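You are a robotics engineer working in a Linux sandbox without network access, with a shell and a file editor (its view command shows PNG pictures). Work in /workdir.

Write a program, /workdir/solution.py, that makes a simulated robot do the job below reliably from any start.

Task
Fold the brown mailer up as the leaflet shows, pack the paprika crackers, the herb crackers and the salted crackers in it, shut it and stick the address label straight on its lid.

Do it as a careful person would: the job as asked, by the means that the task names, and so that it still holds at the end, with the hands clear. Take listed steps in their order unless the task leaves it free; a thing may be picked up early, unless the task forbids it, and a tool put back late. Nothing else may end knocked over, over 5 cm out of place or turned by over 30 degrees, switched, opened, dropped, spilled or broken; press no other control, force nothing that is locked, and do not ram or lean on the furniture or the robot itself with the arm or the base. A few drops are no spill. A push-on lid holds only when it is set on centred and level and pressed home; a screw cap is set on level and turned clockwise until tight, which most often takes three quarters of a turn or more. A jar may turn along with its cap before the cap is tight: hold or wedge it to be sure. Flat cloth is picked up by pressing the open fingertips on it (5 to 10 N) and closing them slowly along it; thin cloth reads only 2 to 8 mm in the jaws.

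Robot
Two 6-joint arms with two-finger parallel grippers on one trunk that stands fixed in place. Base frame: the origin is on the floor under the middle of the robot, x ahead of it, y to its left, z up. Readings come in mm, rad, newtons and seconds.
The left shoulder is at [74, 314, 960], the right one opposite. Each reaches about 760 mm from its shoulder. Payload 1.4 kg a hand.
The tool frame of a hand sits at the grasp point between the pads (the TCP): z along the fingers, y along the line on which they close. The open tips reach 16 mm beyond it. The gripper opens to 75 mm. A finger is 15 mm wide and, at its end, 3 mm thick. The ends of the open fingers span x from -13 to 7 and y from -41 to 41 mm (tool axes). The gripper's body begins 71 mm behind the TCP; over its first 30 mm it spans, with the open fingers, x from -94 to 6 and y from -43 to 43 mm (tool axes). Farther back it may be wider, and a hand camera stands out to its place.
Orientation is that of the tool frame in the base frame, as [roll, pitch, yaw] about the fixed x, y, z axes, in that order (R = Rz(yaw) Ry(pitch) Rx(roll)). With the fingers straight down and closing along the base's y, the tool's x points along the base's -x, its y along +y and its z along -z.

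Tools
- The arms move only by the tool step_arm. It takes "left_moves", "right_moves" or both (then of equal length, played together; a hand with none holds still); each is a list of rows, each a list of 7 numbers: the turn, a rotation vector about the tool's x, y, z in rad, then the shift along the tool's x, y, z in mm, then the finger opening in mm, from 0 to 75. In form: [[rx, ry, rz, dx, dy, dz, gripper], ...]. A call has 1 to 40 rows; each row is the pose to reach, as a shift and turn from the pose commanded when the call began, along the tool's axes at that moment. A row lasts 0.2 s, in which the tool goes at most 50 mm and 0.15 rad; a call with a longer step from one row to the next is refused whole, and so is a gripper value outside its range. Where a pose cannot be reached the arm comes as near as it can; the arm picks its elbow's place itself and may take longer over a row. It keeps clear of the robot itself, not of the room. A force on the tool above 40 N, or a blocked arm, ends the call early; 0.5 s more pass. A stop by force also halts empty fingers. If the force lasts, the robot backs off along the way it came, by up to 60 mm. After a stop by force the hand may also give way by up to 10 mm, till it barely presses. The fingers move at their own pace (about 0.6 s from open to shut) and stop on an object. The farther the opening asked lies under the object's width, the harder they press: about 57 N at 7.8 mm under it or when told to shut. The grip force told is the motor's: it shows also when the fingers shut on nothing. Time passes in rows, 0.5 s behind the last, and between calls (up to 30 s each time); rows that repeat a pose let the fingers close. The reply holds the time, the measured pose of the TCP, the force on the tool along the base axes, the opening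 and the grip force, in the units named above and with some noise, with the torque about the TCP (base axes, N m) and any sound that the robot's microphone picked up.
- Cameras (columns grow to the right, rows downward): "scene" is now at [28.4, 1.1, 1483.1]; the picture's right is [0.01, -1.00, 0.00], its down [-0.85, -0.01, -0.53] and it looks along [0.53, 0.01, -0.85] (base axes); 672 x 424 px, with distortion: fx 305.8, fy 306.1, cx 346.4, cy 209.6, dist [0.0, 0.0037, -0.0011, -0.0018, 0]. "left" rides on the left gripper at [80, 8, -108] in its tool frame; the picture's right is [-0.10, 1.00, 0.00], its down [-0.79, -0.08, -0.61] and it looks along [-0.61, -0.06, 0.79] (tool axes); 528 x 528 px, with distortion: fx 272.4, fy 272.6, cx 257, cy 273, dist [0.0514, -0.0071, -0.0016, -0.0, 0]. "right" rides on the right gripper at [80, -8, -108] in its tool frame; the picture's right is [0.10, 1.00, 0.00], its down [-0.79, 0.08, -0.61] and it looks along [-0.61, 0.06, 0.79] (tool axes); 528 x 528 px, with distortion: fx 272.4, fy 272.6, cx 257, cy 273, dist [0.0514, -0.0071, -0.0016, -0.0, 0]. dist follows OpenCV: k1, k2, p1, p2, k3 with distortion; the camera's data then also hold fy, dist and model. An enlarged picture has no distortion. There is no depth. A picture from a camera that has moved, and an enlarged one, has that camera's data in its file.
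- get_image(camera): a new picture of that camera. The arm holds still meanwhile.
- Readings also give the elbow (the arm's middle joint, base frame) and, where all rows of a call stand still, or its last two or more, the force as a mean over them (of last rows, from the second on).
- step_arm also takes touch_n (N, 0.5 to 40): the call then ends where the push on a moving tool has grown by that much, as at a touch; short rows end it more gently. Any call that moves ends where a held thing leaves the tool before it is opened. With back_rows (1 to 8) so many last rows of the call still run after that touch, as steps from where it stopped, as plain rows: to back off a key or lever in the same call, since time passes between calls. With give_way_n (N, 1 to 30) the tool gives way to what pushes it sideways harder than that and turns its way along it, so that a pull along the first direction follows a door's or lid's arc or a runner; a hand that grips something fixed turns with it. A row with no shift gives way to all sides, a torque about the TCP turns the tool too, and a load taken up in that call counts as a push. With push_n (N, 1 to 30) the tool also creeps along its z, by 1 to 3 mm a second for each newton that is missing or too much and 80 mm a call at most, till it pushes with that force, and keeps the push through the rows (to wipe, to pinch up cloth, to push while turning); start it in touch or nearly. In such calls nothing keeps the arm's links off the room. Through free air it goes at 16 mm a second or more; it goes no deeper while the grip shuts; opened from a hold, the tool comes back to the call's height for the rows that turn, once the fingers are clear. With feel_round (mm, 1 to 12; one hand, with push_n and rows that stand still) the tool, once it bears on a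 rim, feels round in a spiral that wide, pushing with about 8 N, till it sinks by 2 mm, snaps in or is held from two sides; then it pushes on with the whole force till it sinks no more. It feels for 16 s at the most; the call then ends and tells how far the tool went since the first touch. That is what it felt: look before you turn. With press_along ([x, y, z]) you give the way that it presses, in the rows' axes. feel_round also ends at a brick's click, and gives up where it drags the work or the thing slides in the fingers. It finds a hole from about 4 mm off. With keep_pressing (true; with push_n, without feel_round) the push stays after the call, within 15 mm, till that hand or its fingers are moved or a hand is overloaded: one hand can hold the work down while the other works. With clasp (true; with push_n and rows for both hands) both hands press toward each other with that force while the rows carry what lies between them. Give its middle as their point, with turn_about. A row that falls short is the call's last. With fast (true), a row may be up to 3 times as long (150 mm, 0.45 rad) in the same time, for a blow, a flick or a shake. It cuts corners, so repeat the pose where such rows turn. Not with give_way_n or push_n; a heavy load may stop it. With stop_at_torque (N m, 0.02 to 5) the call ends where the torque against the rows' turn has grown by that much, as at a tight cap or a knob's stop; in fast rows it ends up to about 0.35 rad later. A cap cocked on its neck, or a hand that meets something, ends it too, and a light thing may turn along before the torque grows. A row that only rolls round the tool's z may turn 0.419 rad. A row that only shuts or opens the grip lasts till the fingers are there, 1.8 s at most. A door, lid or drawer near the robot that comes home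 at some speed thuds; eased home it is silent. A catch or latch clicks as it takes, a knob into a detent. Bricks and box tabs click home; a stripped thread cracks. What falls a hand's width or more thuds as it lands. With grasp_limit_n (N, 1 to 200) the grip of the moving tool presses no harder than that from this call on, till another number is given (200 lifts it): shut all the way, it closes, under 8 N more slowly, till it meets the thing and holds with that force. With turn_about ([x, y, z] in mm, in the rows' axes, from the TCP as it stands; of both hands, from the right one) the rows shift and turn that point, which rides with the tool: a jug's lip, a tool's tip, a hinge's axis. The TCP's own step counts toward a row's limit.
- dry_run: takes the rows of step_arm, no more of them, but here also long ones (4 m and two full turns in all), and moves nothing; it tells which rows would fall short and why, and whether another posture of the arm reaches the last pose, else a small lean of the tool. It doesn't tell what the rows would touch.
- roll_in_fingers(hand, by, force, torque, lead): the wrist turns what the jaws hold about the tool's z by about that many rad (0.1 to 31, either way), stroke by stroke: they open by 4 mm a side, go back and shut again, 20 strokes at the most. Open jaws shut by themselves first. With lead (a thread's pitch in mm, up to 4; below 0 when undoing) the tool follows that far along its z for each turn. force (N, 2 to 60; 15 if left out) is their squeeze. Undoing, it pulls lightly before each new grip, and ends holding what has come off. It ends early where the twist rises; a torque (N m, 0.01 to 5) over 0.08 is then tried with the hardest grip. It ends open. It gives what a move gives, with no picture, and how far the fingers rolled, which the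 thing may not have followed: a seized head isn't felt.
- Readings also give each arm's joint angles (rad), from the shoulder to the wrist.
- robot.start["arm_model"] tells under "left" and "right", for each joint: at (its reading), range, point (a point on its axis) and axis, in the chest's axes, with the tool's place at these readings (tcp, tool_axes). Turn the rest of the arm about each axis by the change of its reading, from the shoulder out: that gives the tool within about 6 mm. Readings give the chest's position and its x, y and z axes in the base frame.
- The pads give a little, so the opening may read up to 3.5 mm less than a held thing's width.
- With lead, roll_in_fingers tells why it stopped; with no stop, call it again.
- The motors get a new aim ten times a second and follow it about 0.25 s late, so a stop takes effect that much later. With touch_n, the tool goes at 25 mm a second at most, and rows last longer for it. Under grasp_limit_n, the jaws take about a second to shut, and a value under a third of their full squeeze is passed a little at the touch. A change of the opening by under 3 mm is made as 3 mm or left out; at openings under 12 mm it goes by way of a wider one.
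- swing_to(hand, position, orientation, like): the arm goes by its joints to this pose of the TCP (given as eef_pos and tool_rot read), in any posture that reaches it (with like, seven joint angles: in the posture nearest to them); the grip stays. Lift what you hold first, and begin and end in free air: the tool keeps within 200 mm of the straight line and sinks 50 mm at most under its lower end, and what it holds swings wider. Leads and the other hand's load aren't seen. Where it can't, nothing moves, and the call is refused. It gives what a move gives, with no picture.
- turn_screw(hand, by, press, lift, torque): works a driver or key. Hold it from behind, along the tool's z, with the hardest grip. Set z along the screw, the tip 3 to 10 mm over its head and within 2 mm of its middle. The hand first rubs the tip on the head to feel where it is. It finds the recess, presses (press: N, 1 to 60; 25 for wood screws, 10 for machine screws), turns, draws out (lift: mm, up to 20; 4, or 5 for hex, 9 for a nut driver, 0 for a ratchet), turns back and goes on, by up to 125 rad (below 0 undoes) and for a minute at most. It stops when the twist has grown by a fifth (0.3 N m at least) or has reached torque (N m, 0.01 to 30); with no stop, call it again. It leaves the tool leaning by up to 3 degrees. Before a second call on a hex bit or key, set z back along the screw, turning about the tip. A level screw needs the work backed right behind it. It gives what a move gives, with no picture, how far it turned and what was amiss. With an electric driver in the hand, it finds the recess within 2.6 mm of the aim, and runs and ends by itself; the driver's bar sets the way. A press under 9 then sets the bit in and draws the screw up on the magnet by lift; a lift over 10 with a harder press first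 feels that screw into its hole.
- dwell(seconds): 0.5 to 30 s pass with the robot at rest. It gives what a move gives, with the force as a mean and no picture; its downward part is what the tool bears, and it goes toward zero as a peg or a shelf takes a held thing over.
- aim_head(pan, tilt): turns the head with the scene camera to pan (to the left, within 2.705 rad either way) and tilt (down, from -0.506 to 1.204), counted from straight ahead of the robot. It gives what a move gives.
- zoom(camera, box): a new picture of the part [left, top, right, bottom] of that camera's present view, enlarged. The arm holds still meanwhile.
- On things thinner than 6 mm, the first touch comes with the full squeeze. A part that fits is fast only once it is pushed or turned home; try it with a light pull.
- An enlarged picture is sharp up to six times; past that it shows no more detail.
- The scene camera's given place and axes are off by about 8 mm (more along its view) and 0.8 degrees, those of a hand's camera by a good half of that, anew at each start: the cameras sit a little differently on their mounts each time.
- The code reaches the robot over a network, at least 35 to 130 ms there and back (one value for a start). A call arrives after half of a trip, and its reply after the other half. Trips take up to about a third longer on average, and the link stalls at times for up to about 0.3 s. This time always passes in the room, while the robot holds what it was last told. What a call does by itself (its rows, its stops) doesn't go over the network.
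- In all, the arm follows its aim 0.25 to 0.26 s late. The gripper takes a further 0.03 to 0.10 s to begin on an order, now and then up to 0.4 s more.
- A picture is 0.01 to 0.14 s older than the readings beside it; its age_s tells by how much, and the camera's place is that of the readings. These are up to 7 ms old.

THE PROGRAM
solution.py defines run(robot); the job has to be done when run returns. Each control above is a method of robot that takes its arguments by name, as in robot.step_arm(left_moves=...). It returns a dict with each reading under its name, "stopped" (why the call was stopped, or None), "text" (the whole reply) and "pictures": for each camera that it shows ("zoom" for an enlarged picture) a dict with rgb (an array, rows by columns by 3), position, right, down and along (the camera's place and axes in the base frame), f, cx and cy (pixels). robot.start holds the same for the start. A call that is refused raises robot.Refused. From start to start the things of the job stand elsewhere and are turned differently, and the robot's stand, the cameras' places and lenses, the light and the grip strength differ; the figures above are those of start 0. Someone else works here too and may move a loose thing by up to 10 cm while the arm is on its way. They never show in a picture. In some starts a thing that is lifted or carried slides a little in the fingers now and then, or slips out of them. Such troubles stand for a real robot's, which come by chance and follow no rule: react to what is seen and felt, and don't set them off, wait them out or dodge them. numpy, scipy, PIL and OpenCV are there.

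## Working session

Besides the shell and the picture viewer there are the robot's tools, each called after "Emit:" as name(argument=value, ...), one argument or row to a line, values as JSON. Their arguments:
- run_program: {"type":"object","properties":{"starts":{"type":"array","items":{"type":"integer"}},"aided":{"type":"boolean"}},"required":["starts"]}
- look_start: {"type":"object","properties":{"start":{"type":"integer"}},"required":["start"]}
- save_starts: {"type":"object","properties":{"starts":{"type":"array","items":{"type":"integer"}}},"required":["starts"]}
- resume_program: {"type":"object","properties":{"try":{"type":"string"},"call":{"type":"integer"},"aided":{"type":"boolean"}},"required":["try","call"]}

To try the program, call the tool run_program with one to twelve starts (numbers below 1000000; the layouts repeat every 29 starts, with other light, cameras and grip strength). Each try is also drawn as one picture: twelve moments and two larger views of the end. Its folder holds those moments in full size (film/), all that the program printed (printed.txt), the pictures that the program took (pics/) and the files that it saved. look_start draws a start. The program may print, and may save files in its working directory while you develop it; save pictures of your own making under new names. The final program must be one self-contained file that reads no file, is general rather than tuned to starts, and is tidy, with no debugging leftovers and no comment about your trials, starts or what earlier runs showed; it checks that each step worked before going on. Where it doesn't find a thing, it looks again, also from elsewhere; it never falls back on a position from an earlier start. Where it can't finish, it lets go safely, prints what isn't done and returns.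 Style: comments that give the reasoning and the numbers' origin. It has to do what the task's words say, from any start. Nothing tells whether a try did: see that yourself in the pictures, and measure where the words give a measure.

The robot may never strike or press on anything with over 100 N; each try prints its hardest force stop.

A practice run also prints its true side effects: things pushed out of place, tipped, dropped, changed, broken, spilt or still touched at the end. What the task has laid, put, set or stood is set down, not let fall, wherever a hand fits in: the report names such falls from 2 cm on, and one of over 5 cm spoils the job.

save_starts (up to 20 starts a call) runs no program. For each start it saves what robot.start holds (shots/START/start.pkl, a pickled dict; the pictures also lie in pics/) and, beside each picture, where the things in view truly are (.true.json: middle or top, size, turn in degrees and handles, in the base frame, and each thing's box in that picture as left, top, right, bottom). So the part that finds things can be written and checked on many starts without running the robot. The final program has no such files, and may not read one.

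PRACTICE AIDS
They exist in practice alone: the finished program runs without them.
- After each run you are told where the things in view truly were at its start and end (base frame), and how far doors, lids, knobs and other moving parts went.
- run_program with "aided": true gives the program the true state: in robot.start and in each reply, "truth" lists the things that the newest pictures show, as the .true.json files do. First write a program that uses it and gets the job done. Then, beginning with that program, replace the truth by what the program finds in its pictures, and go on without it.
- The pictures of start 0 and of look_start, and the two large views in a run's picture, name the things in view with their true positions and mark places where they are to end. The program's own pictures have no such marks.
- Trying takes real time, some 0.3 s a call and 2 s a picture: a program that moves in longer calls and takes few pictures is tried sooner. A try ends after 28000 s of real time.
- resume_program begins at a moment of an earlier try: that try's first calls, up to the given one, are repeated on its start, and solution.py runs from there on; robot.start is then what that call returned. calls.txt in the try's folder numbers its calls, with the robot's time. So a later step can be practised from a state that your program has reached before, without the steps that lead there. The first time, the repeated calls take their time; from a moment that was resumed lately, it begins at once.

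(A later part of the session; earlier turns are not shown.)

```bash
cd /workdir && cat m/g_walls.py; cut -c1-220 runs/087_start63/log.txt | head -70
```

```text
# ------------------------------------------------------------------ grips

OVERHANG_AT = 45.0  # the table's edge lies this far in front of the base's middle when the blank is see-sawed
FRONT_HELD = 85.0  # short of upright, so that the front ears swing clear of the base


def wall_axes(end, angle):
    """Crease point, direction up the wall and inward normal of the front (-1) or the back (1) wall."""
    return (np.array([end * WALL_X, 0, CARD / 2]), np.array([end * cos(angle), 0, sin(angle)]),
            np.array([-end * sin(angle), 0, cos(angle)]))


def wall_grip(hand, end, angle, y=45, lean=30, height=30):
    """Over a wall's top edge, the hand leaning to its own side."""
    s = SIDE[hand]
    crease, up, inward = wall_axes(end, angle)
    return at(crease + s * y * Y + height * up, frame(-cos(lean) * up - s * sin(lean) * Y, s * inward), 0)


def lid_grip(hand, panel, angles, up, y, slant, off=0):
    """On the lid or one of its flaps, `up` from the lid's crease; the fingers slant from that direction to the side."""
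    s = SIDE[hand]
    R, t = folded({'back': 90, **angles})[panel]
    return at(R @ [LID_X + up, s * y, off] + t, frame(R @ [-cos(slant), -s * sin(slant), 0], -s * R[:, 2]), 0)


def approach(job, hand, way):
    """Come near the mailer. Unless a hand holds it, someone may have moved it meanwhile."""
    job.move(hand, way)
    if not any(job.holds.values()) and not job.stays_put():
        job.move(hand)
        job.look()
        job.move(hand, way)


def take(job, hand, way, panel, opening=36, back=50, limits=()):
    """Come along the fingers' line with open jaws and grip a panel."""
    approach(job, hand, drawn_back(way, back, opening))
    job.go({hand: [opened(way, opening)] + [way] * 3}, 15)
    job.expect_grip(hand, *limits)
    job.holds[hand] = panel


def let_go(job, hand, opening=30, back=50):
    way = job.aim(hand)
    job.go({hand: [way] + [opened(way, opening)] * 2 + [drawn_back(way, back, opening)]}, 20)
    job.holds[hand] = None


def bear(job, hand, newtons=10):
    """The mailer weighs 0.6 N; it only stays put while a hand bears down on it."""
    job.go({hand: pressing(None, newtons)})


def bring(job, work):
    """Carry the mailer, by the hand that holds it, to where some work goes best."""
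    place = best_place(job, work)[0]
    if np.abs(place - job.place).max() > 1:
        job.carry(next(hand for hand in SIDE if job.holds[hand]), place)


def bring_and(job, work):
    bring(job, work)
    work(job)


def take_front(job, hand):
    job.look('front')
    front = job.angles['front']
    tilt = np.clip(front, 82, 95)  # a hand in line with a wall that leans out would come too near the trunk
    take(job, hand, shifted(wall_grip(hand, -1, tilt), 45 * (cos(tilt) - cos(front)) * X), 'front', 44)
    job.go({hand: [wall_grip(hand, -1, FRONT_HELD)]}, 10)
    job.angles['front'] = FRONT_HELD


def hold_front(job, hand):
    """Have this hand hold the front wall, taking over from the other one if need be."""
    def take_over(job):
        let_go(job, other(hand))
        job.move(other(hand))
        take_front(job, hand)
    if 'front' not in job.holds.values():
        job.release()
        lack = {h: best_place(job, lambda job: take_front(job, h), job.place[None])[1] for h in SIDE}
        take_front(job, hand if lack[hand] < lack[other(hand)] + 100 else other(hand))
    if not job.holds[hand]:
        bring_and(job, take_over)


# ------------------------------------------------------------------ front and back walls

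def wing_grip(hand, back, droop, slant=75):
    """On a lid wing with the back wall at an angle; `droop` keeps the hand's body above the card's plane."""
    return lid_grip(hand, hand + ' wing', {'back': back, hand + ' wing': droop}, 56, 100, slant)


def push_out(job, hand):
    """No finger gets under flat card, so both hands push the blank by its side flaps till it overhangs the table."""
    def behind(x, z, force=(0, 0, 0)):
        return {h: [at([x, s * 188, z], rot(Y, -12) @ DOWN, 0, force)] for h, s in SIDE.items()}
    x = max(job.edge_x + OVERHANG_AT, 292)  # any nearer, and the trunk is in the way
    if job.place[0] < x + 8:
        return
    places = grid(x, job.place[1] + np.array([-0.2, 0, 0.2]) * (job.place[0] - x), np.arange(-12, 13, 4))
    place = best_place(job, lambda job: grip_blank(job, hand), places)[0]
    for h, ways in behind(70, 50).items():
        job.move(h, ways[0])
    if not job.stays_put():
        raise Trouble('the blank has been moved')
    job.go(behind(70, 12))
    job.go(behind(70, 1, -2 * Z), 3)
    job.go(behind(60, 1, (-1.5, 0, -2)), 4)
    job.place = place
    job.go(behind(60, 1, (-1.5, 0, -2)), 12)
    job.go(behind(68, 15))
    job.go(behind(75, 60))


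def grip_blank(job, hand):
    """One hand see-saws the overhang, which lifts the lid's end; the other grips a wing there."""
    helper, s = other(hand), SIDE[hand]
    point, axis = job.edge_line
    finger = at([-98, -s * 30, CARD], rot(Y, 22) @ rot(X, s * 15) @ rot(Z, s * 90) @ DOWN, 0)

    def seesaw(by):
        return at(turned(finger, rot(axis, -by), point).P, force=-1.2 * Z)
    grip = turned(wing_grip(hand, 0, 28), rot(axis, -22), point)
    job.move(hand, drawn_back(grip, 60, 60))
    job.move(helper, shifted(finger, 40 * Z))
    job.go({helper: [shifted(finger, 8 * Z)]}, 15)
    job.go({helper: [finger, seesaw(11), seesaw(21)]}, 5)
    job.go({hand: [opened(grip, 60)] + [grip] * 3}, 20)
    job.expect_grip(hand)
    job.holds[hand] = hand + ' wing'
    job.go({helper: [at(seesaw(15).P + 15 * Z), shifted(finger, 60 * Z)]}, 20)


def dangling(way, pitch):
    """With the blank's front edge on the table and its far end lifted."""
    return turned(way, rot(Y, -pitch), -114 * X)


def lid_fork(hand, back, droop, force=1.4, opening=24, up=66, y=70):
    """Open jaws round the lid's edge: they push it without fighting the crease's own path."""
    crease, along, inward = wall_axes(1, back)
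    P = crease + (LID_X - WALL_X + up) * along + SIDE[hand] * y * Y + (opening - CARD) / 2 * inward
    slant = 75 - 0.3 * max(0, back - 90)  # past upright, the wrist needs the fingers to point more downward
    return at(P, wing_grip(hand, back, droop, slant).R, opening, force * inward)


def crease_back(job, hand):
    """The helper presses the base down while the wing is raised, and the back wall's crease gives way."""
    helper, s = other(hand), SIDE[hand]
    finger = at([0, -s * 25, 3], rot(Y, -18) @ rot(X, s * 25) @ rot(Z, s * 90) @ DOWN, 0)
    job.go({hand: [dangling(wing_grip(hand, 0, 28), 15)]})
    job.move(helper, shifted(finger, 80 * Z))
    job.go({helper: [shifted(finger, 38 * Z)]}, 15)
    job.go({helper: [at(dangling(finger, pitch).P, force=-f * Z)
                     for pitch, f in ((12, 1), (8, 3), (4, 4), (0, 5), (0, 9), (0, 13))],
            hand: [loaded(dangling(wing_grip(hand, back, 28), pitch), f * wall_axes(1, back)[2], -0.08 * f * Y)
                   for pitch, back, f in ((15, 0, 0), (10, 10, 1), (5, 21, 1), (0, 33, 1))]}, 10)
    job.angles.update({'back': 24, 'lid': 8, hand + ' wing': 28})
    job.look()
    job.holds[hand] = None
    job.go({hand: [lid_fork(hand, 36, 22, y=88), lid_fork(hand, 38, 18)]}, 12)
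    job.go({hand: [lid_fork(hand, 60, 14), lid_fork(hand, 90, 8), lid_fork(hand, 65, 15, 0.5), lid_fork(hand, 42, 22, 0)]})
    job.angles.update({'back': 44, 'lid': 2, hand + ' wing': 8})
    job.go({helper: [job.aim(helper), shifted(finger, 20 * Z)]})


def overfold_back(job, hand):
    """The lid sweeps over the base, so the helper holds the side flap down instead."""
    helper, s = other(hand), SIDE[hand]
    flap = at([-12, -s * 197, 3], rot(X, s * 24) @ rot(Z, s * 78) @ DOWN, 64)
    job.move(helper, shifted(flap, 25 * Z))
    job.go({helper: [shifted(flap, 8 * Z)]})
    job.go({helper: pressing(flap.P, 15)}, 4)
    job.go({hand: [lid_fork(hand, *way, up=76) for way in ((65, 15, 0.7), (90, 5), (115, -3), (141, -8))]})
    job.go({hand: [lid_fork(hand, 115, -3, 0.7), lid_fork(hand, 90, 8, 0.3), lid_fork(hand, 61, 20, 0, 36, y=105)]})
    job.go({helper: [flap, shifted(flap, 50 * Z)], hand: [drawn_back(job.aim(hand), 55)]}, 20)
    job.angles.update({'back': 61, 'lid': 0})


def place_for_back(job, hand):
    return best_place(job, lambda job: (crease_back(job, hand), overfold_back(job, hand)))


def choose_lead(job):
    """The hand that raises the back wall: the far one has more room at the lid, unless something cramps its helper."""
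    return min(SIDE, key=lambda hand: place_for_back(job, hand)[1] + 3 * SIDE[hand] * job.place[1])


def raise_back(job, hand):
    job.release()
    job.park()
    job.look_afresh()
    if job.angles['back'] < 15:
        push_out(job, hand)
        job.look()
        if job.place[0] > max(job.edge_x + OVERHANG_AT, 292) + 15:
            raise Trouble('the blank does not overhang the table')
        grip_blank(job, hand)
        lifted = shifted(dangling(wing_grip(hand, 0, 28), 13), 28 * Z)  # or the table's edge catches in the blank's slits
        job.go({hand: [lifted]})
        job.carry(hand, place_for_back(job, hand)[0], lifted)
        job.expect_at(hand, 18)
        crease_back(job, hand)
    else:
        fork = lid_fork(hand, job.angles['back'], 22, 0, 44)
        fork = shifted(fork, -20 * wall_axes(1, job.angles['back'])[2])
        job.move(hand, drawn_back(fork, 90))
        job.go({hand: [fork]}, 20)
    overfold_back(job, hand)
    job.look('back')


def front_grip(hand, front, pitch=0):
    return turned(wall_grip(hand, -1, front, 60, 38), rot(Y, pitch), WALL_X * X)


def lift_front(job, hand):
    """Pushing the creased back wall down by its wing tips the base up, and the other hand can grip the front wall."""
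    helper, back = other(hand), job.angles['back']
    job.go({hand: [loaded(wing_grip(hand, *way), -Z) for way in ((back - 15, 25), (back - 41, 28))]})
    job.angles.update({'base': 35, 'back': back - 6, hand + ' wing': 28})
    job.look('base')
    # The hand stands at 20 degrees to the flat wall, as its wrist cannot turn further.
    take(job, helper, shifted(front_grip(helper, 20, job.angles['base']), -12 * wall_axes(-1, 56)[2]), 'front', 56, 60)
    let_go(job, hand, 24, 70)
    job.move(hand)
    job.go({helper: [loaded(front_grip(helper, *way), moment=0.2 * Y) for way in ((30, 30), (45, 20), (62, 10), (80, 0))]},
           20)
    job.angles.update({'base': 0, 'front': 80, 'back': back - 6, hand + ' wing': 12})


def overfold_front(job, hand):
    """Card takes its set over some seconds; folded this far, the wall stays at over 70 degrees."""
    ways = [loaded(front_grip(hand, front), -2.5 * Z, 0.2 * Y) for front in np.linspace(90, 130, 5)]
    job.go({hand: ways + ways[-1:] * 14})
    job.go({hand: [front_grip(hand, 105), wall_grip(hand, -1, FRONT_HELD, 60, 38)]})
    job.angles['front'] = FRONT_HELD


def raise_front(job, hand):
    if job.angles['front'] < 25:
        job.release()
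        take(job, hand, wing_grip(hand, job.angles['back'], 20), hand + ' wing', back=60)
        bring_and(job, lambda job: lift_front(job, hand))
    else:
        hold_front(job, other(hand))
    bring_and(job, lambda job: overfold_front(job, other(hand)))
    job.look('back')


===== survey the table call 0 t 0 wall 0 [0. 0. 0.]
  cost 267 [ 400.  -132.4   10. ] 1.0s
  cost 316 [ 430.  -122.4  -20. ] 0.9s
gauge [ 450. -120.    0.] [ 451.3 -112.4    1. ] table 740.6181962010183 283.0 {'leaflet': array([ 872.9, -112.4,  890.6]), 'tray': array([415.7, 246.3, 751.6]), 'feeder': array([ 480.1, -440.4,  778.1])}
===== raise the back wall call 53 t 74 wall 175 [ 451.3 -112.4    1. ]
54 LOOK _run_code/raise_back 0.8s sh0.98  moved [ 1.4 -0.2 -0. ] err [ 1.4 -0.2 -0. ] F 0>-1(0) lfe 0>0(0) rfe 0>0(0) lo 0>0(0) li 0>0(0) ro 0>0(0) lt 0>0(0) rt 0>0(0) B 0>0(0) ri 0>0(0) rbe 0>0(0) rw 0>0(0) lbe 0>-1(0) 
55 82s push_out/move x12 L(70,188,50) e(0,-1,1) F(-2,2,0) w0.0   
56 84s push_out/move x8 R(70,-188,50) e(-2,0,0) F(-1,0,0) w0.0   
57 STAYS push_out/stays_put True [ 0.3 -0.   0. ] 0.97
58 85s raise_back/push_out x2 L(70,188,12) e(-2,-1,0) F(0,1,1) w0.0 R(70,-188,12) e(-1,0,-1) F(2,0,1) w0.0   
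59 87s raise_back/push_out x4 L(70,188,1) e(-5,0,-1) F(1,-1,6) w0.0 R(70,-188,1) e(-5,0,-2) F(-1,0,5) w0.0   
60 88s raise_back/push_out x3 L(60,188,1) e(3,-1,0) F(4,-1,2) w0.0 R(60,-188,1) e(2,1,-1) F(3,-1,2) w0.0   
61 91s raise_back/push_out x11 L(60,188,1) e(6,3,0) F(4,0,3) w0.0 R(60,-188,1) e(4,3,0) F(3,2,2) w0.0 off(7,12,-1) tilt 0  
62 92s raise_back/push_out x1 L(68,188,15) e(-1,3,-2) F(1,-1,-2) w0.0 R(68,-188,15) e(1,3,-1) F(-2,0,0) w0.0 off(1,12,0) tilt 0  
63 93s raise_back/push_out x2 L(75,188,60) e(0,2,-2) F(0,0,-1) w0.0 R(75,-188,60) e(1,3,1) F(0,0,-1) w0.0   
64 LOOK _run_code/raise_back 1.1s sh0.95  moved [ 2.4 11.7 -0.3] err [ 1.8 -0.2 -0.4] 
65 96s grip_blank/move x8 L(156,149,120) e(-1,1,0) F(0,0,0) w60.1 off(-2,0,0) tilt 0  
66 99s grip_blank/move x12 R(-98,-30,43) e(-1,0,2) F(1,0,-1) w0.0   
67 100s raise_back/grip_blank x3 R(-98,-30,11) e(-4,-1,0) F(-2,0,1) w0.0   
68 102s raise_back/grip_blank x6 R(-96,-30,-16) e(-2,-1,-2) F(-1,0,1) w0.0 B=21 off(-5,1,0) tilt 21  
69 105s raise_back/grip_blank x6 L(152,98,89) e(0,0,0) F(-2,0,0) w2.1 F=-2 lw=27 off(-11,-4,-4) tilt 21  
70 106s raise_back/grip_blank x5 R(-98,-30,63) e(2,1,1) F(-1,-1,0) w0.0 off(-12,-4,-4) tilt 19  
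71 108s _run_code/raise_back x2 L(161,98,100) e(0,2,-2) F(-4,0,0) w2.1 B=15 ro=3 lw=17 off(-13,-1,-3) tilt 15  
  cost 268 [ 400.  -125.9   10. ] 1.4s
carry left [ 330.4 -125.9   -0.3] -> [ 400.  -125.9   10. ]
72 111s carry/carry x6 L(161,98,100) e(-4,1,-14) F(3,0,-2) w2.1 B=0 rfe=3 off(-17,-4,-3) tilt 12  
73 112s raise_back/crease_back x1 L(159,98,81) e(-4,1,-4) F(4,-1,-2) w2.1 F=0 lw=22 L=3 off(-17,-3,-3) tilt 9  
74 114s crease_back/move x6 R(0,-25,83) e(-2,-1,0) F(3,0,0) w0.0   
75 115s raise_back/crease_back x3 R(0,-25,41) e(-2,-1,-2) F(0,0,1) w0.0   
76 117s raise_back/crease_back x7 R(0,-25,3) e(-6,-3,0) F(-5,-2,22) w0.0 L(149,98,69) e(-1,-2,-6) F(3,-2,-2) w2.1 B=19 lw=30 L=10 off(-12,-6,-4) tilt 0  
77 LOOK raise_back/crease_back 0.8s sh0.94  moved [-9.3 -8.2 -3.8] err [ 2.  -0.6  0.1] 
78 119s raise_back/crease_back x5 L(148,70,86) e(-4,-6,8) F(1,0,0) w24.1 ro=0 B=3 lw=41 L=0 off(0,1,-1) tilt 0  
79 124s raise_back/crease_back x18 L(142,70,92) e(0,2,0) F(-1,1,1) w24.1   
80 125s raise_back/crease_back x4 R(0,-25,23) e(-3,-1,0) F(0,1,0) w0.0 off(0,1,-1) tilt 4  
81 128s overfold_back/move x6 R(-12,-197,28) e(0,-1,0) F(-1,1,1) w63.7   
82 129s raise_back/overfold_back x1 R(-12,-197,11) e(-1,-2,-2) F(0,0,1) w63.7 off(0,1,-1) tilt 0  
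83 131s raise_back/overfold_back x10 R(-12,-197,3) e(0,-2,2) F(-3,-1,20) w63.2   
84 136s raise_back/overfold_back x19 L(-54,70,77) e(-9,7,-15) F(0,0,1) w24.1   
85 140s raise_back/overfold_back x15 L(102,105,118) e(0,1,0) F(-1,2,1) w36.1   
86 141s raise_back/overfold_back x6 R(-12,-197,53) e(1,-1,1) F(-1,0,-1) w63.7 L(93,155,139) e(0,2,0) F(1,-1,-1) w36.1   
87 LOOK _run_code/raise_back 1.8s sh0.92  moved [ 1.2  0.1 -0.9] err [ 1.2 -0.5  0.2] B 61>2(3) lw 8>8(40)
===== raise the back wall call 87 t 141 wall 315 [ 392.  -134.     5.3]
88 146s park/move x11 L(62,518,336) e(-1,0,3) F(1,0,0) w36.1   
89 150s park/move x15 R(-18,-253,343) e(0,0,1) F(-1,0,-1) w63.7   
90 LOOK _run_code/raise_back 2.5s sh0.96  moved [-0.3 -0.1  0. ] err [ 0.9 -0.6  0.2] F -2>-2(1) lfe 1>1(0) rfe 0>0(1) lo 0>-1(0) li 0>4(0) ro -1>-2(0) lt 0>0(0) rt 1>1(0) B 2>2(3) ri 1>1(0) rbe -2>-1(0) rw 0>-2(0) lbe -
91 156s push_out/move x11 L(70,188,50) e(0,-3,0) F(-1,2,0) w0.0   
92 159s push_out/move x8 R(70,-188,50) e(-4,2,-5) F(0,0,0) w0.0   
93 STAYS push_out/stays_put True [ 0.2  0.1 -0. ] 0.93
94 160s raise_back/push_out x2 L(70,188,12) e(-3,-3,0) F(0,1,0) w0.0 R(70,-188,12) e(-2,1,-2) F(0,0,-1) w0.0   
95 161s raise_back/push_out x4 L(70,188,1) e(-5,-1,-2) F(0,1,5) w0.0 R(70,-188,1) e(-3,1,-1) F(0,0,4) w0.0   
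96 163s raise_back/push_out x3 L(60,188,1) e(3,-3,-1) F(3,0,4) w0.0 R(60,-188,1) e(3,0,-1) F(3,-1,2) w0.0   
97 164s raise_back/push_out x6 L(60,188,1) e(5,-2,0) F(3,0,2) w0.0 R(60,-188,1) e(-1,-1,-1) F(2,0,2) w0.0 off(4,2,-1) tilt 0  
98 165s raise_back/push_out x1 L(68,188,15) e(-2,3,-3) F(-1,-1,-1) w0.0 R(68,-188,15) e(0,0,-1) F(0,0,0) w0.0 off(1,2,-1) tilt 0  
99 166s raise_back/push_out x2 L(75,188,60) e(-1,2,0) F(1,0,0) w0.0 R(75,-188,60) e(1,0,0) F(0,-1,0) w0.0   
100 LOOK _run_code/raise_back 1.0s sh0.92  moved [ 2.1  1.5 -1. ] err [ 1.5 -0.9 -0. ] li 4>4(0)
101 170s grip_blank/move x9 L(157,151,117) e(0,1,0) F(-1,-1,0) w60.1 off(-1,1,0) tilt 0  
102 173s grip_blank/move x12 R(-98,-30,43) e(-2,-1,0) F(1,0,0) w0.0   
103 174s raise_back/grip_blank x3 R(-98,-30,11) e(-2,0,-1) F(-1,0,1) w0.0   
104 176s raise_back/grip_blank x6 R(-96,-30,-15) e(0,0,-2) F(1,0,0) w0.0 B=21 off(-5,1,0) tilt 21  
105 178s raise_back/grip_blank x6 L(152,99,87) e(0,-1,-2) F(-2,0,0) w2.1 lw=27  
106 180s raise_back/grip_blank x5 R(-98,-30,63) e(0,-1,1) F(0,0,-1) w0.0   
107 181s _run_code/raise_back x2 L(161,98,100) e(0,1,-3) F(-2,1,-1) w2.1 B=14 lw=21 off(-3,2,1) tilt 14  
  cost 267 [ 400.  -132.6   10. ] 1.4s
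carry left [ 330.1 -132.6    3. ] -> [ 400.  -132.6   10. ]
108 184s carry/carry x6 L(161,98,100) e(0,1,-3) F(-5,2,-1) w2.1   
109 185s raise_back/crease_back x1 L(159,98,81) e(-4,1,-12) F(-1,0,-1) w2.1 B=0 lw=27 off(-11,3,0) tilt 10  
110 187s crease_back/move x5 R(0,-25,83) e(0,-1,1) F(0,0,0) w0.0   
111 188s raise_back/crease_back x3 R(0,-25,41) e(-2,-1,-2) F(-2,0,0) w0.0   
112 190s raise_back/crease_back x7 R(0,-25,3) e(-7,-2,0) F(-4,-1,22) w0.0 L(149,98,69) e(-1,0,-9) F(2,0,-2) w2.1 B=22 L=9 off(-7,0,0) tilt 0  
113 LOOK raise_back/crease_back 0.9s sh0.95  moved [-5.7 -1.6  0.3] err [ 1.6 -0.7  0.2] F -2>-2(1) li 4>4(0)
```

```bash
cd /workdir && grep -A4 -h "crease_back x7" runs/087_start63/log.txt | cut -c1-200; echo; for d in runs/087_start{58,59,60,62,64,65,67,68,69,71,72} runs/085_*; do echo $d; grep -A2 -h "crease_back x[78] " $d/log.txt | head -3 | cut -c1-200; done
```

```text
76 117s raise_back/crease_back x7 R(0,-25,3) e(-6,-3,0) F(-5,-2,22) w0.0 L(149,98,69) e(-1,-2,-6) F(3,-2,-2) w2.1 B=19 lw=30 L=10 off(-12,-6,-4) tilt 0  
77 LOOK raise_back/crease_back 0.8s sh0.94  moved [-9.3 -8.2 -3.8] err [ 2.  -0.6  0.1] 
78 119s raise_back/crease_back x5 L(148,70,86) e(-4,-6,8) F(1,0,0) w24.1 ro=0 B=3 lw=41 L=0 off(0,1,-1) tilt 0  
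79 124s raise_back/crease_back x18 L(142,70,92) e(0,2,0) F(-1,1,1) w24.1   
80 125s raise_back/crease_back x4 R(0,-25,23) e(-3,-1,0) F(0,1,0) w0.0 off(0,1,-1) tilt 4  
--
112 190s raise_back/crease_back x7 R(0,-25,3) e(-7,-2,0) F(-4,-1,22) w0.0 L(149,98,69) e(-1,0,-9) F(2,0,-2) w2.1 B=22 L=9 off(-7,0,0) tilt 0  
113 LOOK raise_back/crease_back 0.9s sh0.95  moved [-5.7 -1.6  0.3] err [ 1.6 -0.7  0.2] F -2>-2(1) li 4>4(0)
114 193s raise_back/crease_back x4 L(148,70,86) e(3,5,-5) F(0,2,0) w24.6 B=13 lw=80 L=3 off(6,-3,-5) tilt 0  
115 197s raise_back/crease_back x18 L(142,70,92) e(0,1,1) F(-2,1,1) w24.5 B=5 lw=41 L=0  
116 198s raise_back/crease_back x4 R(0,-25,23) e(-4,-1,-3) F(0,1,-1) w0.0 off(7,-2,-5) tilt 5  
--
148 261s raise_back/crease_back x7 R(0,-25,3) e(-8,-3,0) F(-4,-2,21) w0.0 L(149,98,69) e(-1,-1,-6) F(2,-1,-2) w2.1 B=23 L=8 off(-9,0,0) tilt 0  
149 LOOK raise_back/crease_back 0.7s sh0.94  moved [-7.7 -2.   0.4] err [ 1.7 -0.7  0.3] 
150 263s raise_back/crease_back x4 L(148,70,86) e(6,10,-8) F(1,4,-1) w24.4 lw=69 off(3,-2,-3) tilt 0  
151 268s raise_back/crease_back x18 L(142,70,92) e(1,2,-1) F(-2,1,0) w24.3 B=6 lw=41 L=-1  
152 269s raise_back/crease_back x4 R(0,-25,23) e(-4,-1,-3) F(1,0,-1) w0.0 off(6,-1,-3) tilt 6  
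--
184 331s raise_back/crease_back x7 R(0,-25,3) e(-11,-2,0) F(-5,-2,22) w0.0 L(149,98,69) e(0,-2,-5) F(2,-1,-3) w2.1 F=1 B=27 lw=28 L=5 off(-3,-2,1) tilt 0  
185 LOOK raise_back/crease_back 0.7s sh0.95  moved [-0.3 -2.4  1. ] err [ 2.  -0.4 -0. ] 
186 333s raise_back/crease_back x4 L(148,70,86) e(3,9,-8) F(0,4,-1) w24.4 lw=62 off(4,-2,-3) tilt 0  
187 337s raise_back/crease_back x18 L(142,70,92) e(1,4,-3) F(-3,3,1) w23.6 B=30 lw=69 L=0 off(8,-6,-7) tilt 0  
188 339s raise_back/crease_back x4 R(0,-25,23) e(-2,-1,1) F(-1,0,-1) w0.0 lw=48 off(2,-14,-8) tilt 0  

runs/087_start58
76 114s raise_back/crease_back x7 L(0,25,3) e(-6,2,-1) F(-1,0,14) w0.0 R(149,-98,69) e(1,1,-6) F(4,2,-4) w2.1 F=1 B=24 L=7 rw=28 off(-5,-1,0) tilt 0  
77 LOOK raise_back/crease_back 1.0s sh0.95  moved [-3.3  1.2  0.3] err [ 2.   0.2 -0.1] 
78 116s raise_back/crease_back x4 R(148,-70,86) e(7,-11,-9) F(1,-3,-1) w24.3 B=28 rw=24 off(4,3,5) tilt 0  
runs/087_start59
76 119s raise_back/crease_back x7 R(0,-25,3) e(-5,-2,0) F(-2,0,16) w0.0 L(149,98,69) e(-1,0,-6) F(1,-1,-3) w2.2 F=1 B=25 lw=28 L=6 off(-3,-1,1) tilt 0  
77 LOOK raise_back/crease_back 3.0s sh0.93  moved [-0.1 -2.5 -0.2] err [ 2.2 -0.3 -0.8] 
78 123s raise_back/crease_back x4 L(148,70,86) e(6,10,-11) F(0,4,-1) w24.3 ro=0 B=28 lw=25 off(6,-3,-4) tilt 0  
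runs/087_start60
76 109s raise_back/crease_back x7 L(0,25,3) e(-7,1,-2) F(-3,1,19) w0.0 R(149,-98,69) e(0,-1,-7) F(2,1,-3) w2.0 B=20 L=11 rw=29 off(-13,-2,2) tilt 0  
77 LOOK raise_back/crease_back 1.1s sh0.93  moved [-11.7   1.1   1.7] err [ 1.5  1.  -0.3] L 8>7(11)
78 111s raise_back/crease_back x4 R(148,-70,86) e(11,-14,-10) F(-1,-4,-1) w24.4 B=24 off(4,2,4) tilt 0  
runs/087_start62
76 110s raise_back/crease_back x7 L(0,25,3) e(-6,2,0) F(-3,0,18) w0.0 R(149,-98,69) e(-1,0,-5) F(1,2,-3) w2.1 B=21 L=9 rw=29 off(-11,1,1) tilt 0  
77 LOOK raise_back/crease_back 1.1s sh0.95  moved [-8.9  4.1  1.5] err [ 1.5 -0.   0.2] 
78 113s raise_back/crease_back x4 R(148,-70,86) e(11,-12,-9) F(2,-3,-1) w24.3 B=25 off(6,3,5) tilt 0  
runs/087_start64
76 114s raise_back/crease_back x7 L(0,25,3) e(-6,2,0) F(-2,0,16) w0.0 R(149,-98,69) e(0,0,-8) F(2,3,-3) w2.1 F=1 B=24 rw=29 L=7 off(-5,-2,0) tilt 0  
77 LOOK raise_back/crease_back 0.9s sh0.93  moved [-3.1  0.4  0.3] err [2.3 0.7 0. ] 
78 117s raise_back/crease_back x4 R(148,-70,86) e(6,-11,-11) F(0,-5,-1) w24.3 B=27 rw=24 off(4,2,4) tilt 0  
runs/087_start65
76 124s raise_back/crease_back x7 R(0,-25,3) e(-4,-3,0) F(-3,-2,19) w0.0 L(149,98,69) e(0,1,-7) F(2,-1,-4) w2.2 B=23 lw=29 L=7 off(-10,2,-2) tilt 0  
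77 LOOK raise_back/crease_back 0.8s sh0.95  moved [-8.9 -1.6 -1.3] err [ 1.3 -0.6  0.5] 
78 126s raise_back/crease_back x4 L(148,70,86) e(10,12,-10) F(-1,4,-1) w24.4 B=26 lw=26 off(4,-2,-5) tilt 0  
runs/087_start67
76 120s raise_back/crease_back x7 L(0,25,3) e(-6,3,-1) F(-1,0,13) w0.0 R(149,-98,69) e(0,0,-6) F(1,2,-4) w2.0 B=24 L=7 rw=28 off(-8,3,1) tilt 0  
77 LOOK raise_back/crease_back 0.9s sh0.93  moved [-4.4  4.4  1. ] err [ 1.7 -0.8  0.1] 
78 123s raise_back/crease_back x4 R(148,-70,86) e(8,-11,-9) F(1,-4,-2) w24.6 B=27 rw=26 off(5,5,5) tilt 0  
runs/087_start68
76 117s raise_back/crease_back x7 R(0,-25,3) e(-6,2,0) F(-2,-1,17) w0.0 L(149,98,69) e(1,1,-4) F(0,-1,-2) w2.0 B=24 lw=29 L=7 off(-6,-1,1) tilt 0  
77 LOOK raise_back/crease_back 0.9s sh0.93  moved [-3.  -4.5  0.1] err [ 1.4 -0.6 -0.7] 
78 120s raise_back/crease_back x4 L(148,70,86) e(8,9,-12) F(2,4,-1) w24.1 ro=0 lw=24 off(4,-3,-3) tilt 0  
runs/087_start69
76 115s raise_back/crease_back x7 R(0,-25,3) e(-6,0,-1) F(-2,0,15) w0.0 L(149,98,69) e(0,1,-6) F(1,-1,-3) w2.1 B=24 lw=29 L=7 off(-5,-1,0) tilt 0  
77 LOOK raise_back/crease_back 1.2s sh0.94  moved [-2.6 -2.8  0.1] err [1.5 0.9 0.3] 
78 117s raise_back/crease_back x4 L(148,70,86) e(7,10,-10) F(2,3,-2) w24.3 B=27 lw=24 off(4,-4,-4) tilt 0  
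runs/087_start71
76 119s raise_back/crease_back x7 R(0,-25,3) e(-7,-1,0) F(-3,-1,18) w0.0 L(149,98,69) e(-1,0,-7) F(2,-2,-3) w2.1 F=1 B=23 lw=29 L=9 off(-5,-4,0) tilt 0  
77 LOOK raise_back/crease_back 1.0s sh0.94  moved [-2.  -4.8 -0.5] err [ 0.7  0.4 -0.3] 
78 122s raise_back/crease_back x4 L(148,70,86) e(7,12,-13) F(0,4,-1) w24.4 ro=0 B=25 off(6,-4,-4) tilt 0  
runs/087_start72
76 111s raise_back/crease_back x7 L(0,25,3) e(-7,0,0) F(-3,-1,18) w0.0 R(149,-98,69) e(0,0,-7) F(2,2,-2) w2.1 F=1 B=23 rw=28 L=9 off(-10,-3,1) tilt 0  
77 LOOK raise_back/crease_back 1.1s sh0.92  moved [-7.7  0.1  0.7] err [ 2.7  0.7 -0.5] 
78 113s raise_back/crease_back x4 R(148,-70,86) e(7,-12,-11) F(0,-3,0) w24.5 B=26 rw=24 off(3,1,4) tilt 0  
runs/085_start30
76 111s raise_back/crease_back x7 R(0,-25,3) e(-6,-1,0) F(-3,-1,18) w0.0 L(149,98,69) e(1,-1,-4) F(1,-2,-3) w2.1 F=1 B=25 lw=29 L=5 off(-4,-4,-1) tilt 0  
77 LOOK raise_back/crease_back 1.5s sh0.94  moved [ 0.4 -6.  -1. ] err [ 1.7 -0.4  0. ] ri 4>4(0)
78 114s raise_back/crease_back x4 L(148,70,86) e(8,9,-9) F(2,4,-1) w24.3 ro=0 off(7,-5,-5) tilt 0  
runs/085_start31
76 109s raise_back/crease_back x7 L(0,25,3) e(-8,0,-1) F(-4,0,18) w0.0 R(149,-98,69) e(0,-1,-7) F(2,1,-2) w1.9 lfe=1 lo=0 B=20 L=10 rw=29 off(-12,-2,2) tilt 0  
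77 LOOK raise_back/crease_back 1.1s sh0.92  moved [-10.2   1.9   1.3] err [ 1.6  1.8 -0.9] 
78 111s raise_back/crease_back x4 R(148,-70,86) e(10,-13,-9) F(0,-3,0) w24.2 B=25 off(5,2,5) tilt 0  
runs/085_start32
76 120s raise_back/crease_back x7 R(0,-25,3) e(-5,-2,0) F(-2,0,16) w0.0 L(149,98,69) e(1,-2,-5) F(1,-2,-4) w2.2 F=1 B=26 lw=29 off(-3,-4,0) tilt 0  
77 LOOK raise_back/crease_back 3.4s sh0.94  moved [ 0.8 -4.9  0.1] err [1.3 0.2 0.5] 
78 125s raise_back/crease_back x4 L(148,70,86) e(7,10,-12) F(1,4,-1) w24.4 ro=0 L=7 lw=24 off(4,-4,-5) tilt 0  
runs/085_start34
76 117s raise_back/crease_back x7 R(0,-25,3) e(-6,-4,0) F(-4,-2,23) w0.0 L(149,98,69) e(0,0,-7) F(3,-1,-3) w2.1 rfe=1 ro=0 B=21 lw=29 L=9 off(-11,0,-1) tilt 0  
77 LOOK raise_back/crease_back 0.8s sh0.93  moved [-9.2 -1.5 -1.8] err [ 1.5 -0.5 -0.4] 
78 119s raise_back/crease_back x4 L(148,70,86) e(10,15,-12) F(1,4,-1) w24.3 B=24 off(5,-3,-4) tilt 0  
runs/085_start35
runs/085_start36
76 121s raise_back/crease_back x7 R(0,-25,3) e(-7,-4,0) F(-3,0,16) w0.0 L(149,98,69) e(-1,0,-8) F(0,-1,-3) w2.1 B=22 lw=29 L=9 off(-10,0,-1) tilt 0  
77 LOOK raise_back/crease_back 0.6s sh0.95  moved [-7.6 -2.9 -0.9] err [1.9 0.1 0. ] 
78 123s raise_back/crease_back x4 L(148,70,86) e(8,12,-11) F(1,3,-2) w24.4 B=26 lw=26 off(4,-3,-4) tilt 0  
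runs/085_start37
77 119s raise_back/crease_back x7 R(0,-25,3) e(-6,-2,-2) F(-2,-1,15) w0.0 L(149,98,69) e(-1,0,-6) F(0,0,-2) w2.1 B=24 lw=28 L=7 off(-11,-1,0) tilt 0  
78 LOOK raise_back/crease_back 1.0s sh0.90  moved [-6.7 -5.7  0.6] err [2.9 0.3 0.1] 
79 122s raise_back/crease_back x4 L(148,70,86) e(7,10,-12) F(2,4,-2) w24.4 B=27 lw=23 off(0,-2,-3) tilt 0  
runs/085_start38
76 120s raise_back/crease_back x7 L(0,25,3) e(-7,2,-2) F(-3,0,15) w0.0 R(149,-98,69) e(-1,0,-6) F(2,2,-2) w2.1 B=23 L=8 rw=29 off(-9,2,1) tilt 0  
77 LOOK raise_back/crease_back 1.3s sh0.94  moved [-5.9  5.4  1.7] err [1.6 0.1 0.4] 
78 123s raise_back/crease_back x4 R(148,-70,86) e(8,-11,-10) F(-1,-3,-2) w24.5 B=27 off(5,5,5) tilt 0  
runs/085_start39
76 122s raise_back/crease_back x7 R(0,-25,3) e(-7,0,0) F(-2,-1,18) w0.0 L(149,98,69) e(-1,2,-5) F(-1,-1,-3) w2.1 B=23 lw=28 L=8 off(-7,-2,0) tilt 0  
77 LOOK raise_back/crease_back 1.0s sh0.92  moved [-4.6 -5.1  0.1] err [ 0.9  0.4 -0.3] 
78 124s raise_back/crease_back x4 L(148,70,86) e(4,9,-12) F(1,4,0) w24.1 B=28 lw=22 off(2,-1,-2) tilt 0  
runs/085_start40
76 119s raise_back/crease_back x7 R(0,-25,3) e(-7,0,0) F(-3,0,18) w0.0 L(149,98,69) e(-1,1,-6) F(2,-1,-4) w2.1 B=25 lw=29 L=7 off(-3,0,1) tilt 0  
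77 LOOK raise_back/crease_back 1.3s sh0.95  moved [-0.8 -1.8  0.6] err [ 1.5 -0.1 -0.1] 
78 122s raise_back/crease_back x4 L(148,70,86) e(4,10,-12) F(0,4,-2) w24.4 B=28 lw=23 off(3,-3,-3) tilt 0  
runs/085_start41
76 112s raise_back/crease_back x7 L(0,25,3) e(-5,4,-1) F(-2,1,17) w0.0 R(149,-98,69) e(0,-1,-6) F(2,2,-3) w2.3 B=24 L=6 rw=29 off(-6,1,1) tilt 0  
77 LOOK raise_back/crease_back 0.6s sh0.95  moved [-4.7  3.3  0.9] err [ 1.3  1.  -0.2] 
78 115s raise_back/crease_back x4 R(148,-70,86) e(7,-13,-9) F(1,-4,-1) w24.3 lo=0 off(5,3,4) tilt 0  
runs/085_start43
76 109s raise_back/crease_back x7 L(0,25,3) e(-7,2,0) F(-3,1,19) w0.0 R(149,-98,69) e(0,-1,-6) F(2,1,-3) w2.0 F=1 B=21 rw=29 L=10 off(-12,-2,2) tilt 0  
77 LOOK raise_back/crease_back 0.7s sh0.93  moved [-9.9  2.1  1.6] err [ 2.4  0.8 -0.2] 
78 112s raise_back/crease_back x4 R(148,-70,86) e(10,-14,-12) F(-1,-4,-1) w24.4 B=24 off(4,1,4) tilt 0  
```

View /workdir/runs/087_start63/film.png

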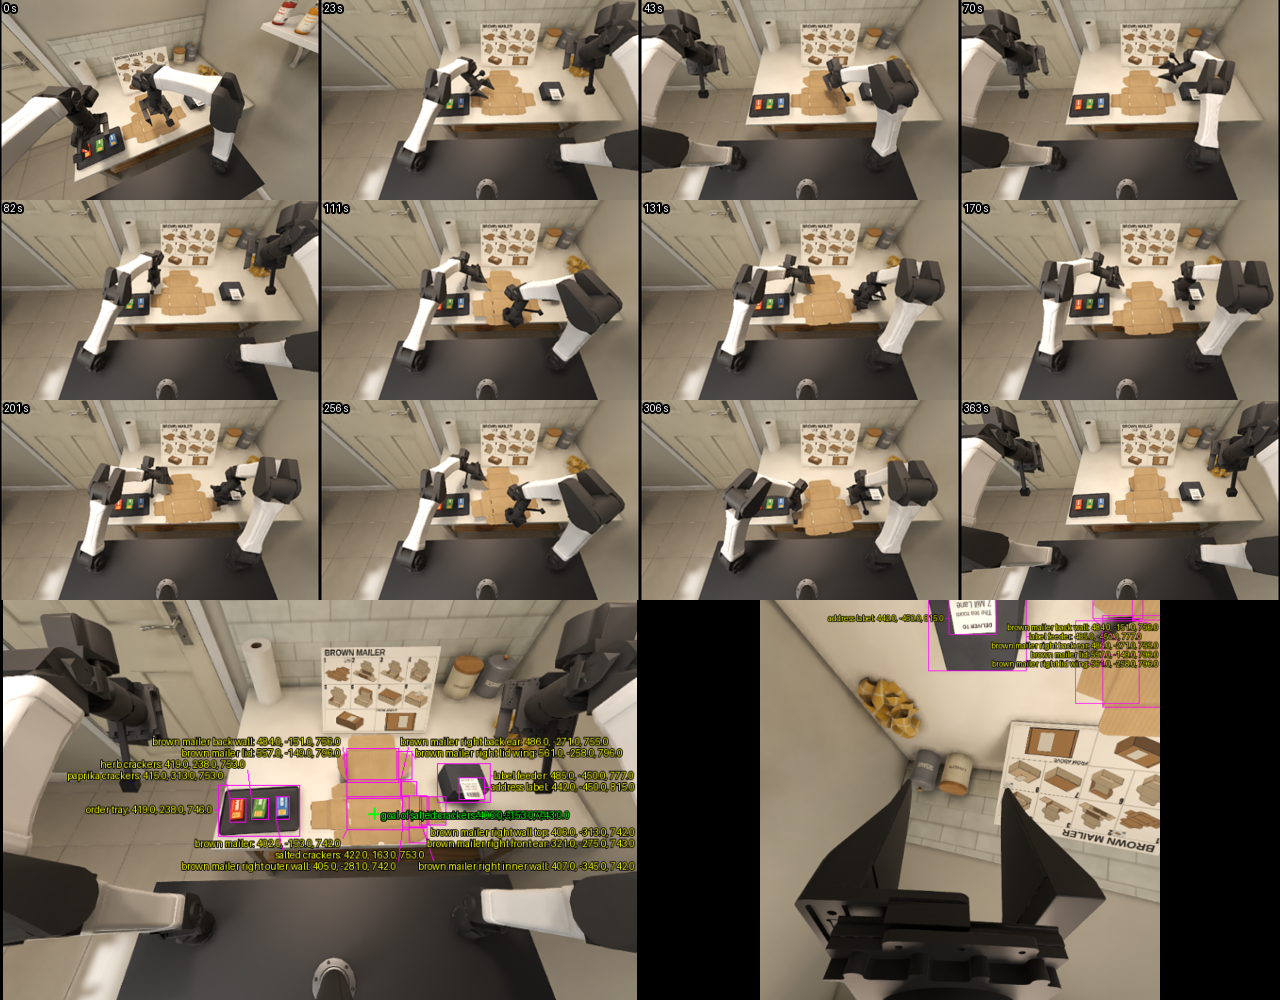

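```bash
cd /workdir && diff <(sed -n '/def fit_rectangle/,/return place, np.sum/p' m_085/d_vision.py) <(sed -n '/def fit_rectangle/,/return place, np.sum/p' m/d_vision.py); grep -n -A12 "def find_label(self)" m_085/k_job.py; for s in 59 65 68 69; do bash seg.sh 087_start$s "===== stick" 6; done; ls runs/087_start59/pics | tail -12
```

```text
1,2c1,3
< def fit_rectangle(view, image, place, size, height, reach=10):
<     """Move a level rectangle till its sides lie where the image falls off outward; and the share that do."""
---
> def fit_rectangle(view, image, place, size, origin, axes=np.eye(3), reach=10):
>     """Move a rectangle in the plane of these axes till its sides lie where the image falls off outward.
>     Returns its place, and the share of its sides that do."""
6,7c7,8
<         line = (rim[:, None] + steps[:, None] * out[:, None]) @ rot(Z, place[2]).T + [*place[:2], height]
<         values = np.nan_to_num(sample(image, view.project(line)))
---
>         line = (rim[:, None] + steps[:, None] * out[:, None]) @ rot(Z, place[2]).T + [*place[:2], 0]
>         values = np.nan_to_num(sample(image, view.project(origin + line @ axes.T)))
190:    def find_label(self):
191-        rough = find_feeder(self.overview(), self.table_z, self.edge_x)
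192-        if rough is not None:
193-            height = self.table_z + FEEDER[2]
194-            view = self.zoom_on(np.r_[rough[:2], height][None], 70)
195-            place, share = fit_rectangle(view, view.logs().mean(-1), rough, LABEL, height)
196-            if share > 0.6:
197-                self.locate_feeder(place)
198-                return place
199-        raise Trouble('the label is not to be seen')
200-
201-    def find_label_on_lid(self):
202-        spot = self.origin + self.axes @ LABEL_SPOT
===== stick the label on call 333 t 680 wall 1915 [410.6   5.    5.3]
334 LOOK _run_code/put_label_on 0.5s sh0.97  moved [ 0.8 -0.   0. ] err [ 0.9 -0.  -0.2] 
335 LABEL None
338 684s peel_label/move x12 R(-81,-400,109) e(-1,1,1) F(1,0,-1) w44.2 off(-1,0,0) tilt 0  
TROUBLE stick the label on the label is not to be seen
342 686s recover/move x1 L(35,383,337) e(0,-1,-3) F(1,0,0) w0.0   
===== stick the label on call 336 t 683 wall 1887 [384.5 -27.6  -1.1]
337 LOOK _run_code/put_label_on 0.8s sh0.97  moved [ 0.2 -0.2  0. ] err [ 0.1  0.4 -0.2] li 91>91(86) rw 97>97(90)
338 LABEL None
341 689s peel_label/move x12 R(-33,-433,109) e(1,1,2) F(1,0,0) w44.0 off(0,0,0) tilt 0  
TROUBLE stick the label on the label is not to be seen
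345 691s recover/move x1 L(16,417,339) e(1,0,2) F(0,0,-1) w0.0   
===== stick the label on call 351 t 698 wall 1954 [434.7  10.7   6.4]
352 LOOK _run_code/put_label_on 0.6s sh0.95  moved [0.6 0.  0. ] err [ 0.4 -0.7 -0.4] 
353 LABEL None
356 703s peel_label/move x14 R(-144,-372,114) e(-1,0,1) F(2,0,1) w44.5 off(0,1,0) tilt 0  
TROUBLE stick the label on the label is not to be seen
360 704s recover/move x1 L(15,376,338) e(-2,-2,1) F(-1,0,0) w0.0   
===== stick the label on call 333 t 658 wall 1862 [414.8   7.    4.8]
334 LOOK _run_code/put_label_on 0.6s sh0.94  moved [ 0.5 -0.   0. ] err [ 0.2  0.9 -0.1] rw 98>98(90)
335 LABEL None
338 663s peel_label/move x12 R(-89,-417,109) e(0,0,1) F(0,1,-1) w43.9 off(0,-1,0) tilt 0  
TROUBLE stick the label on the label is not to be seen
342 664s recover/move x1 L(15,379,341) e(0,0,6) F(0,0,-1) w0.0   
424_scene.json
424_scene.png
425_zoom.json
425_zoom.png
427_scene.json
427_scene.png
428_zoom.json
428_zoom.png
429_zoom.json
429_zoom.png
435_zoom.json
435_zoom.png
```

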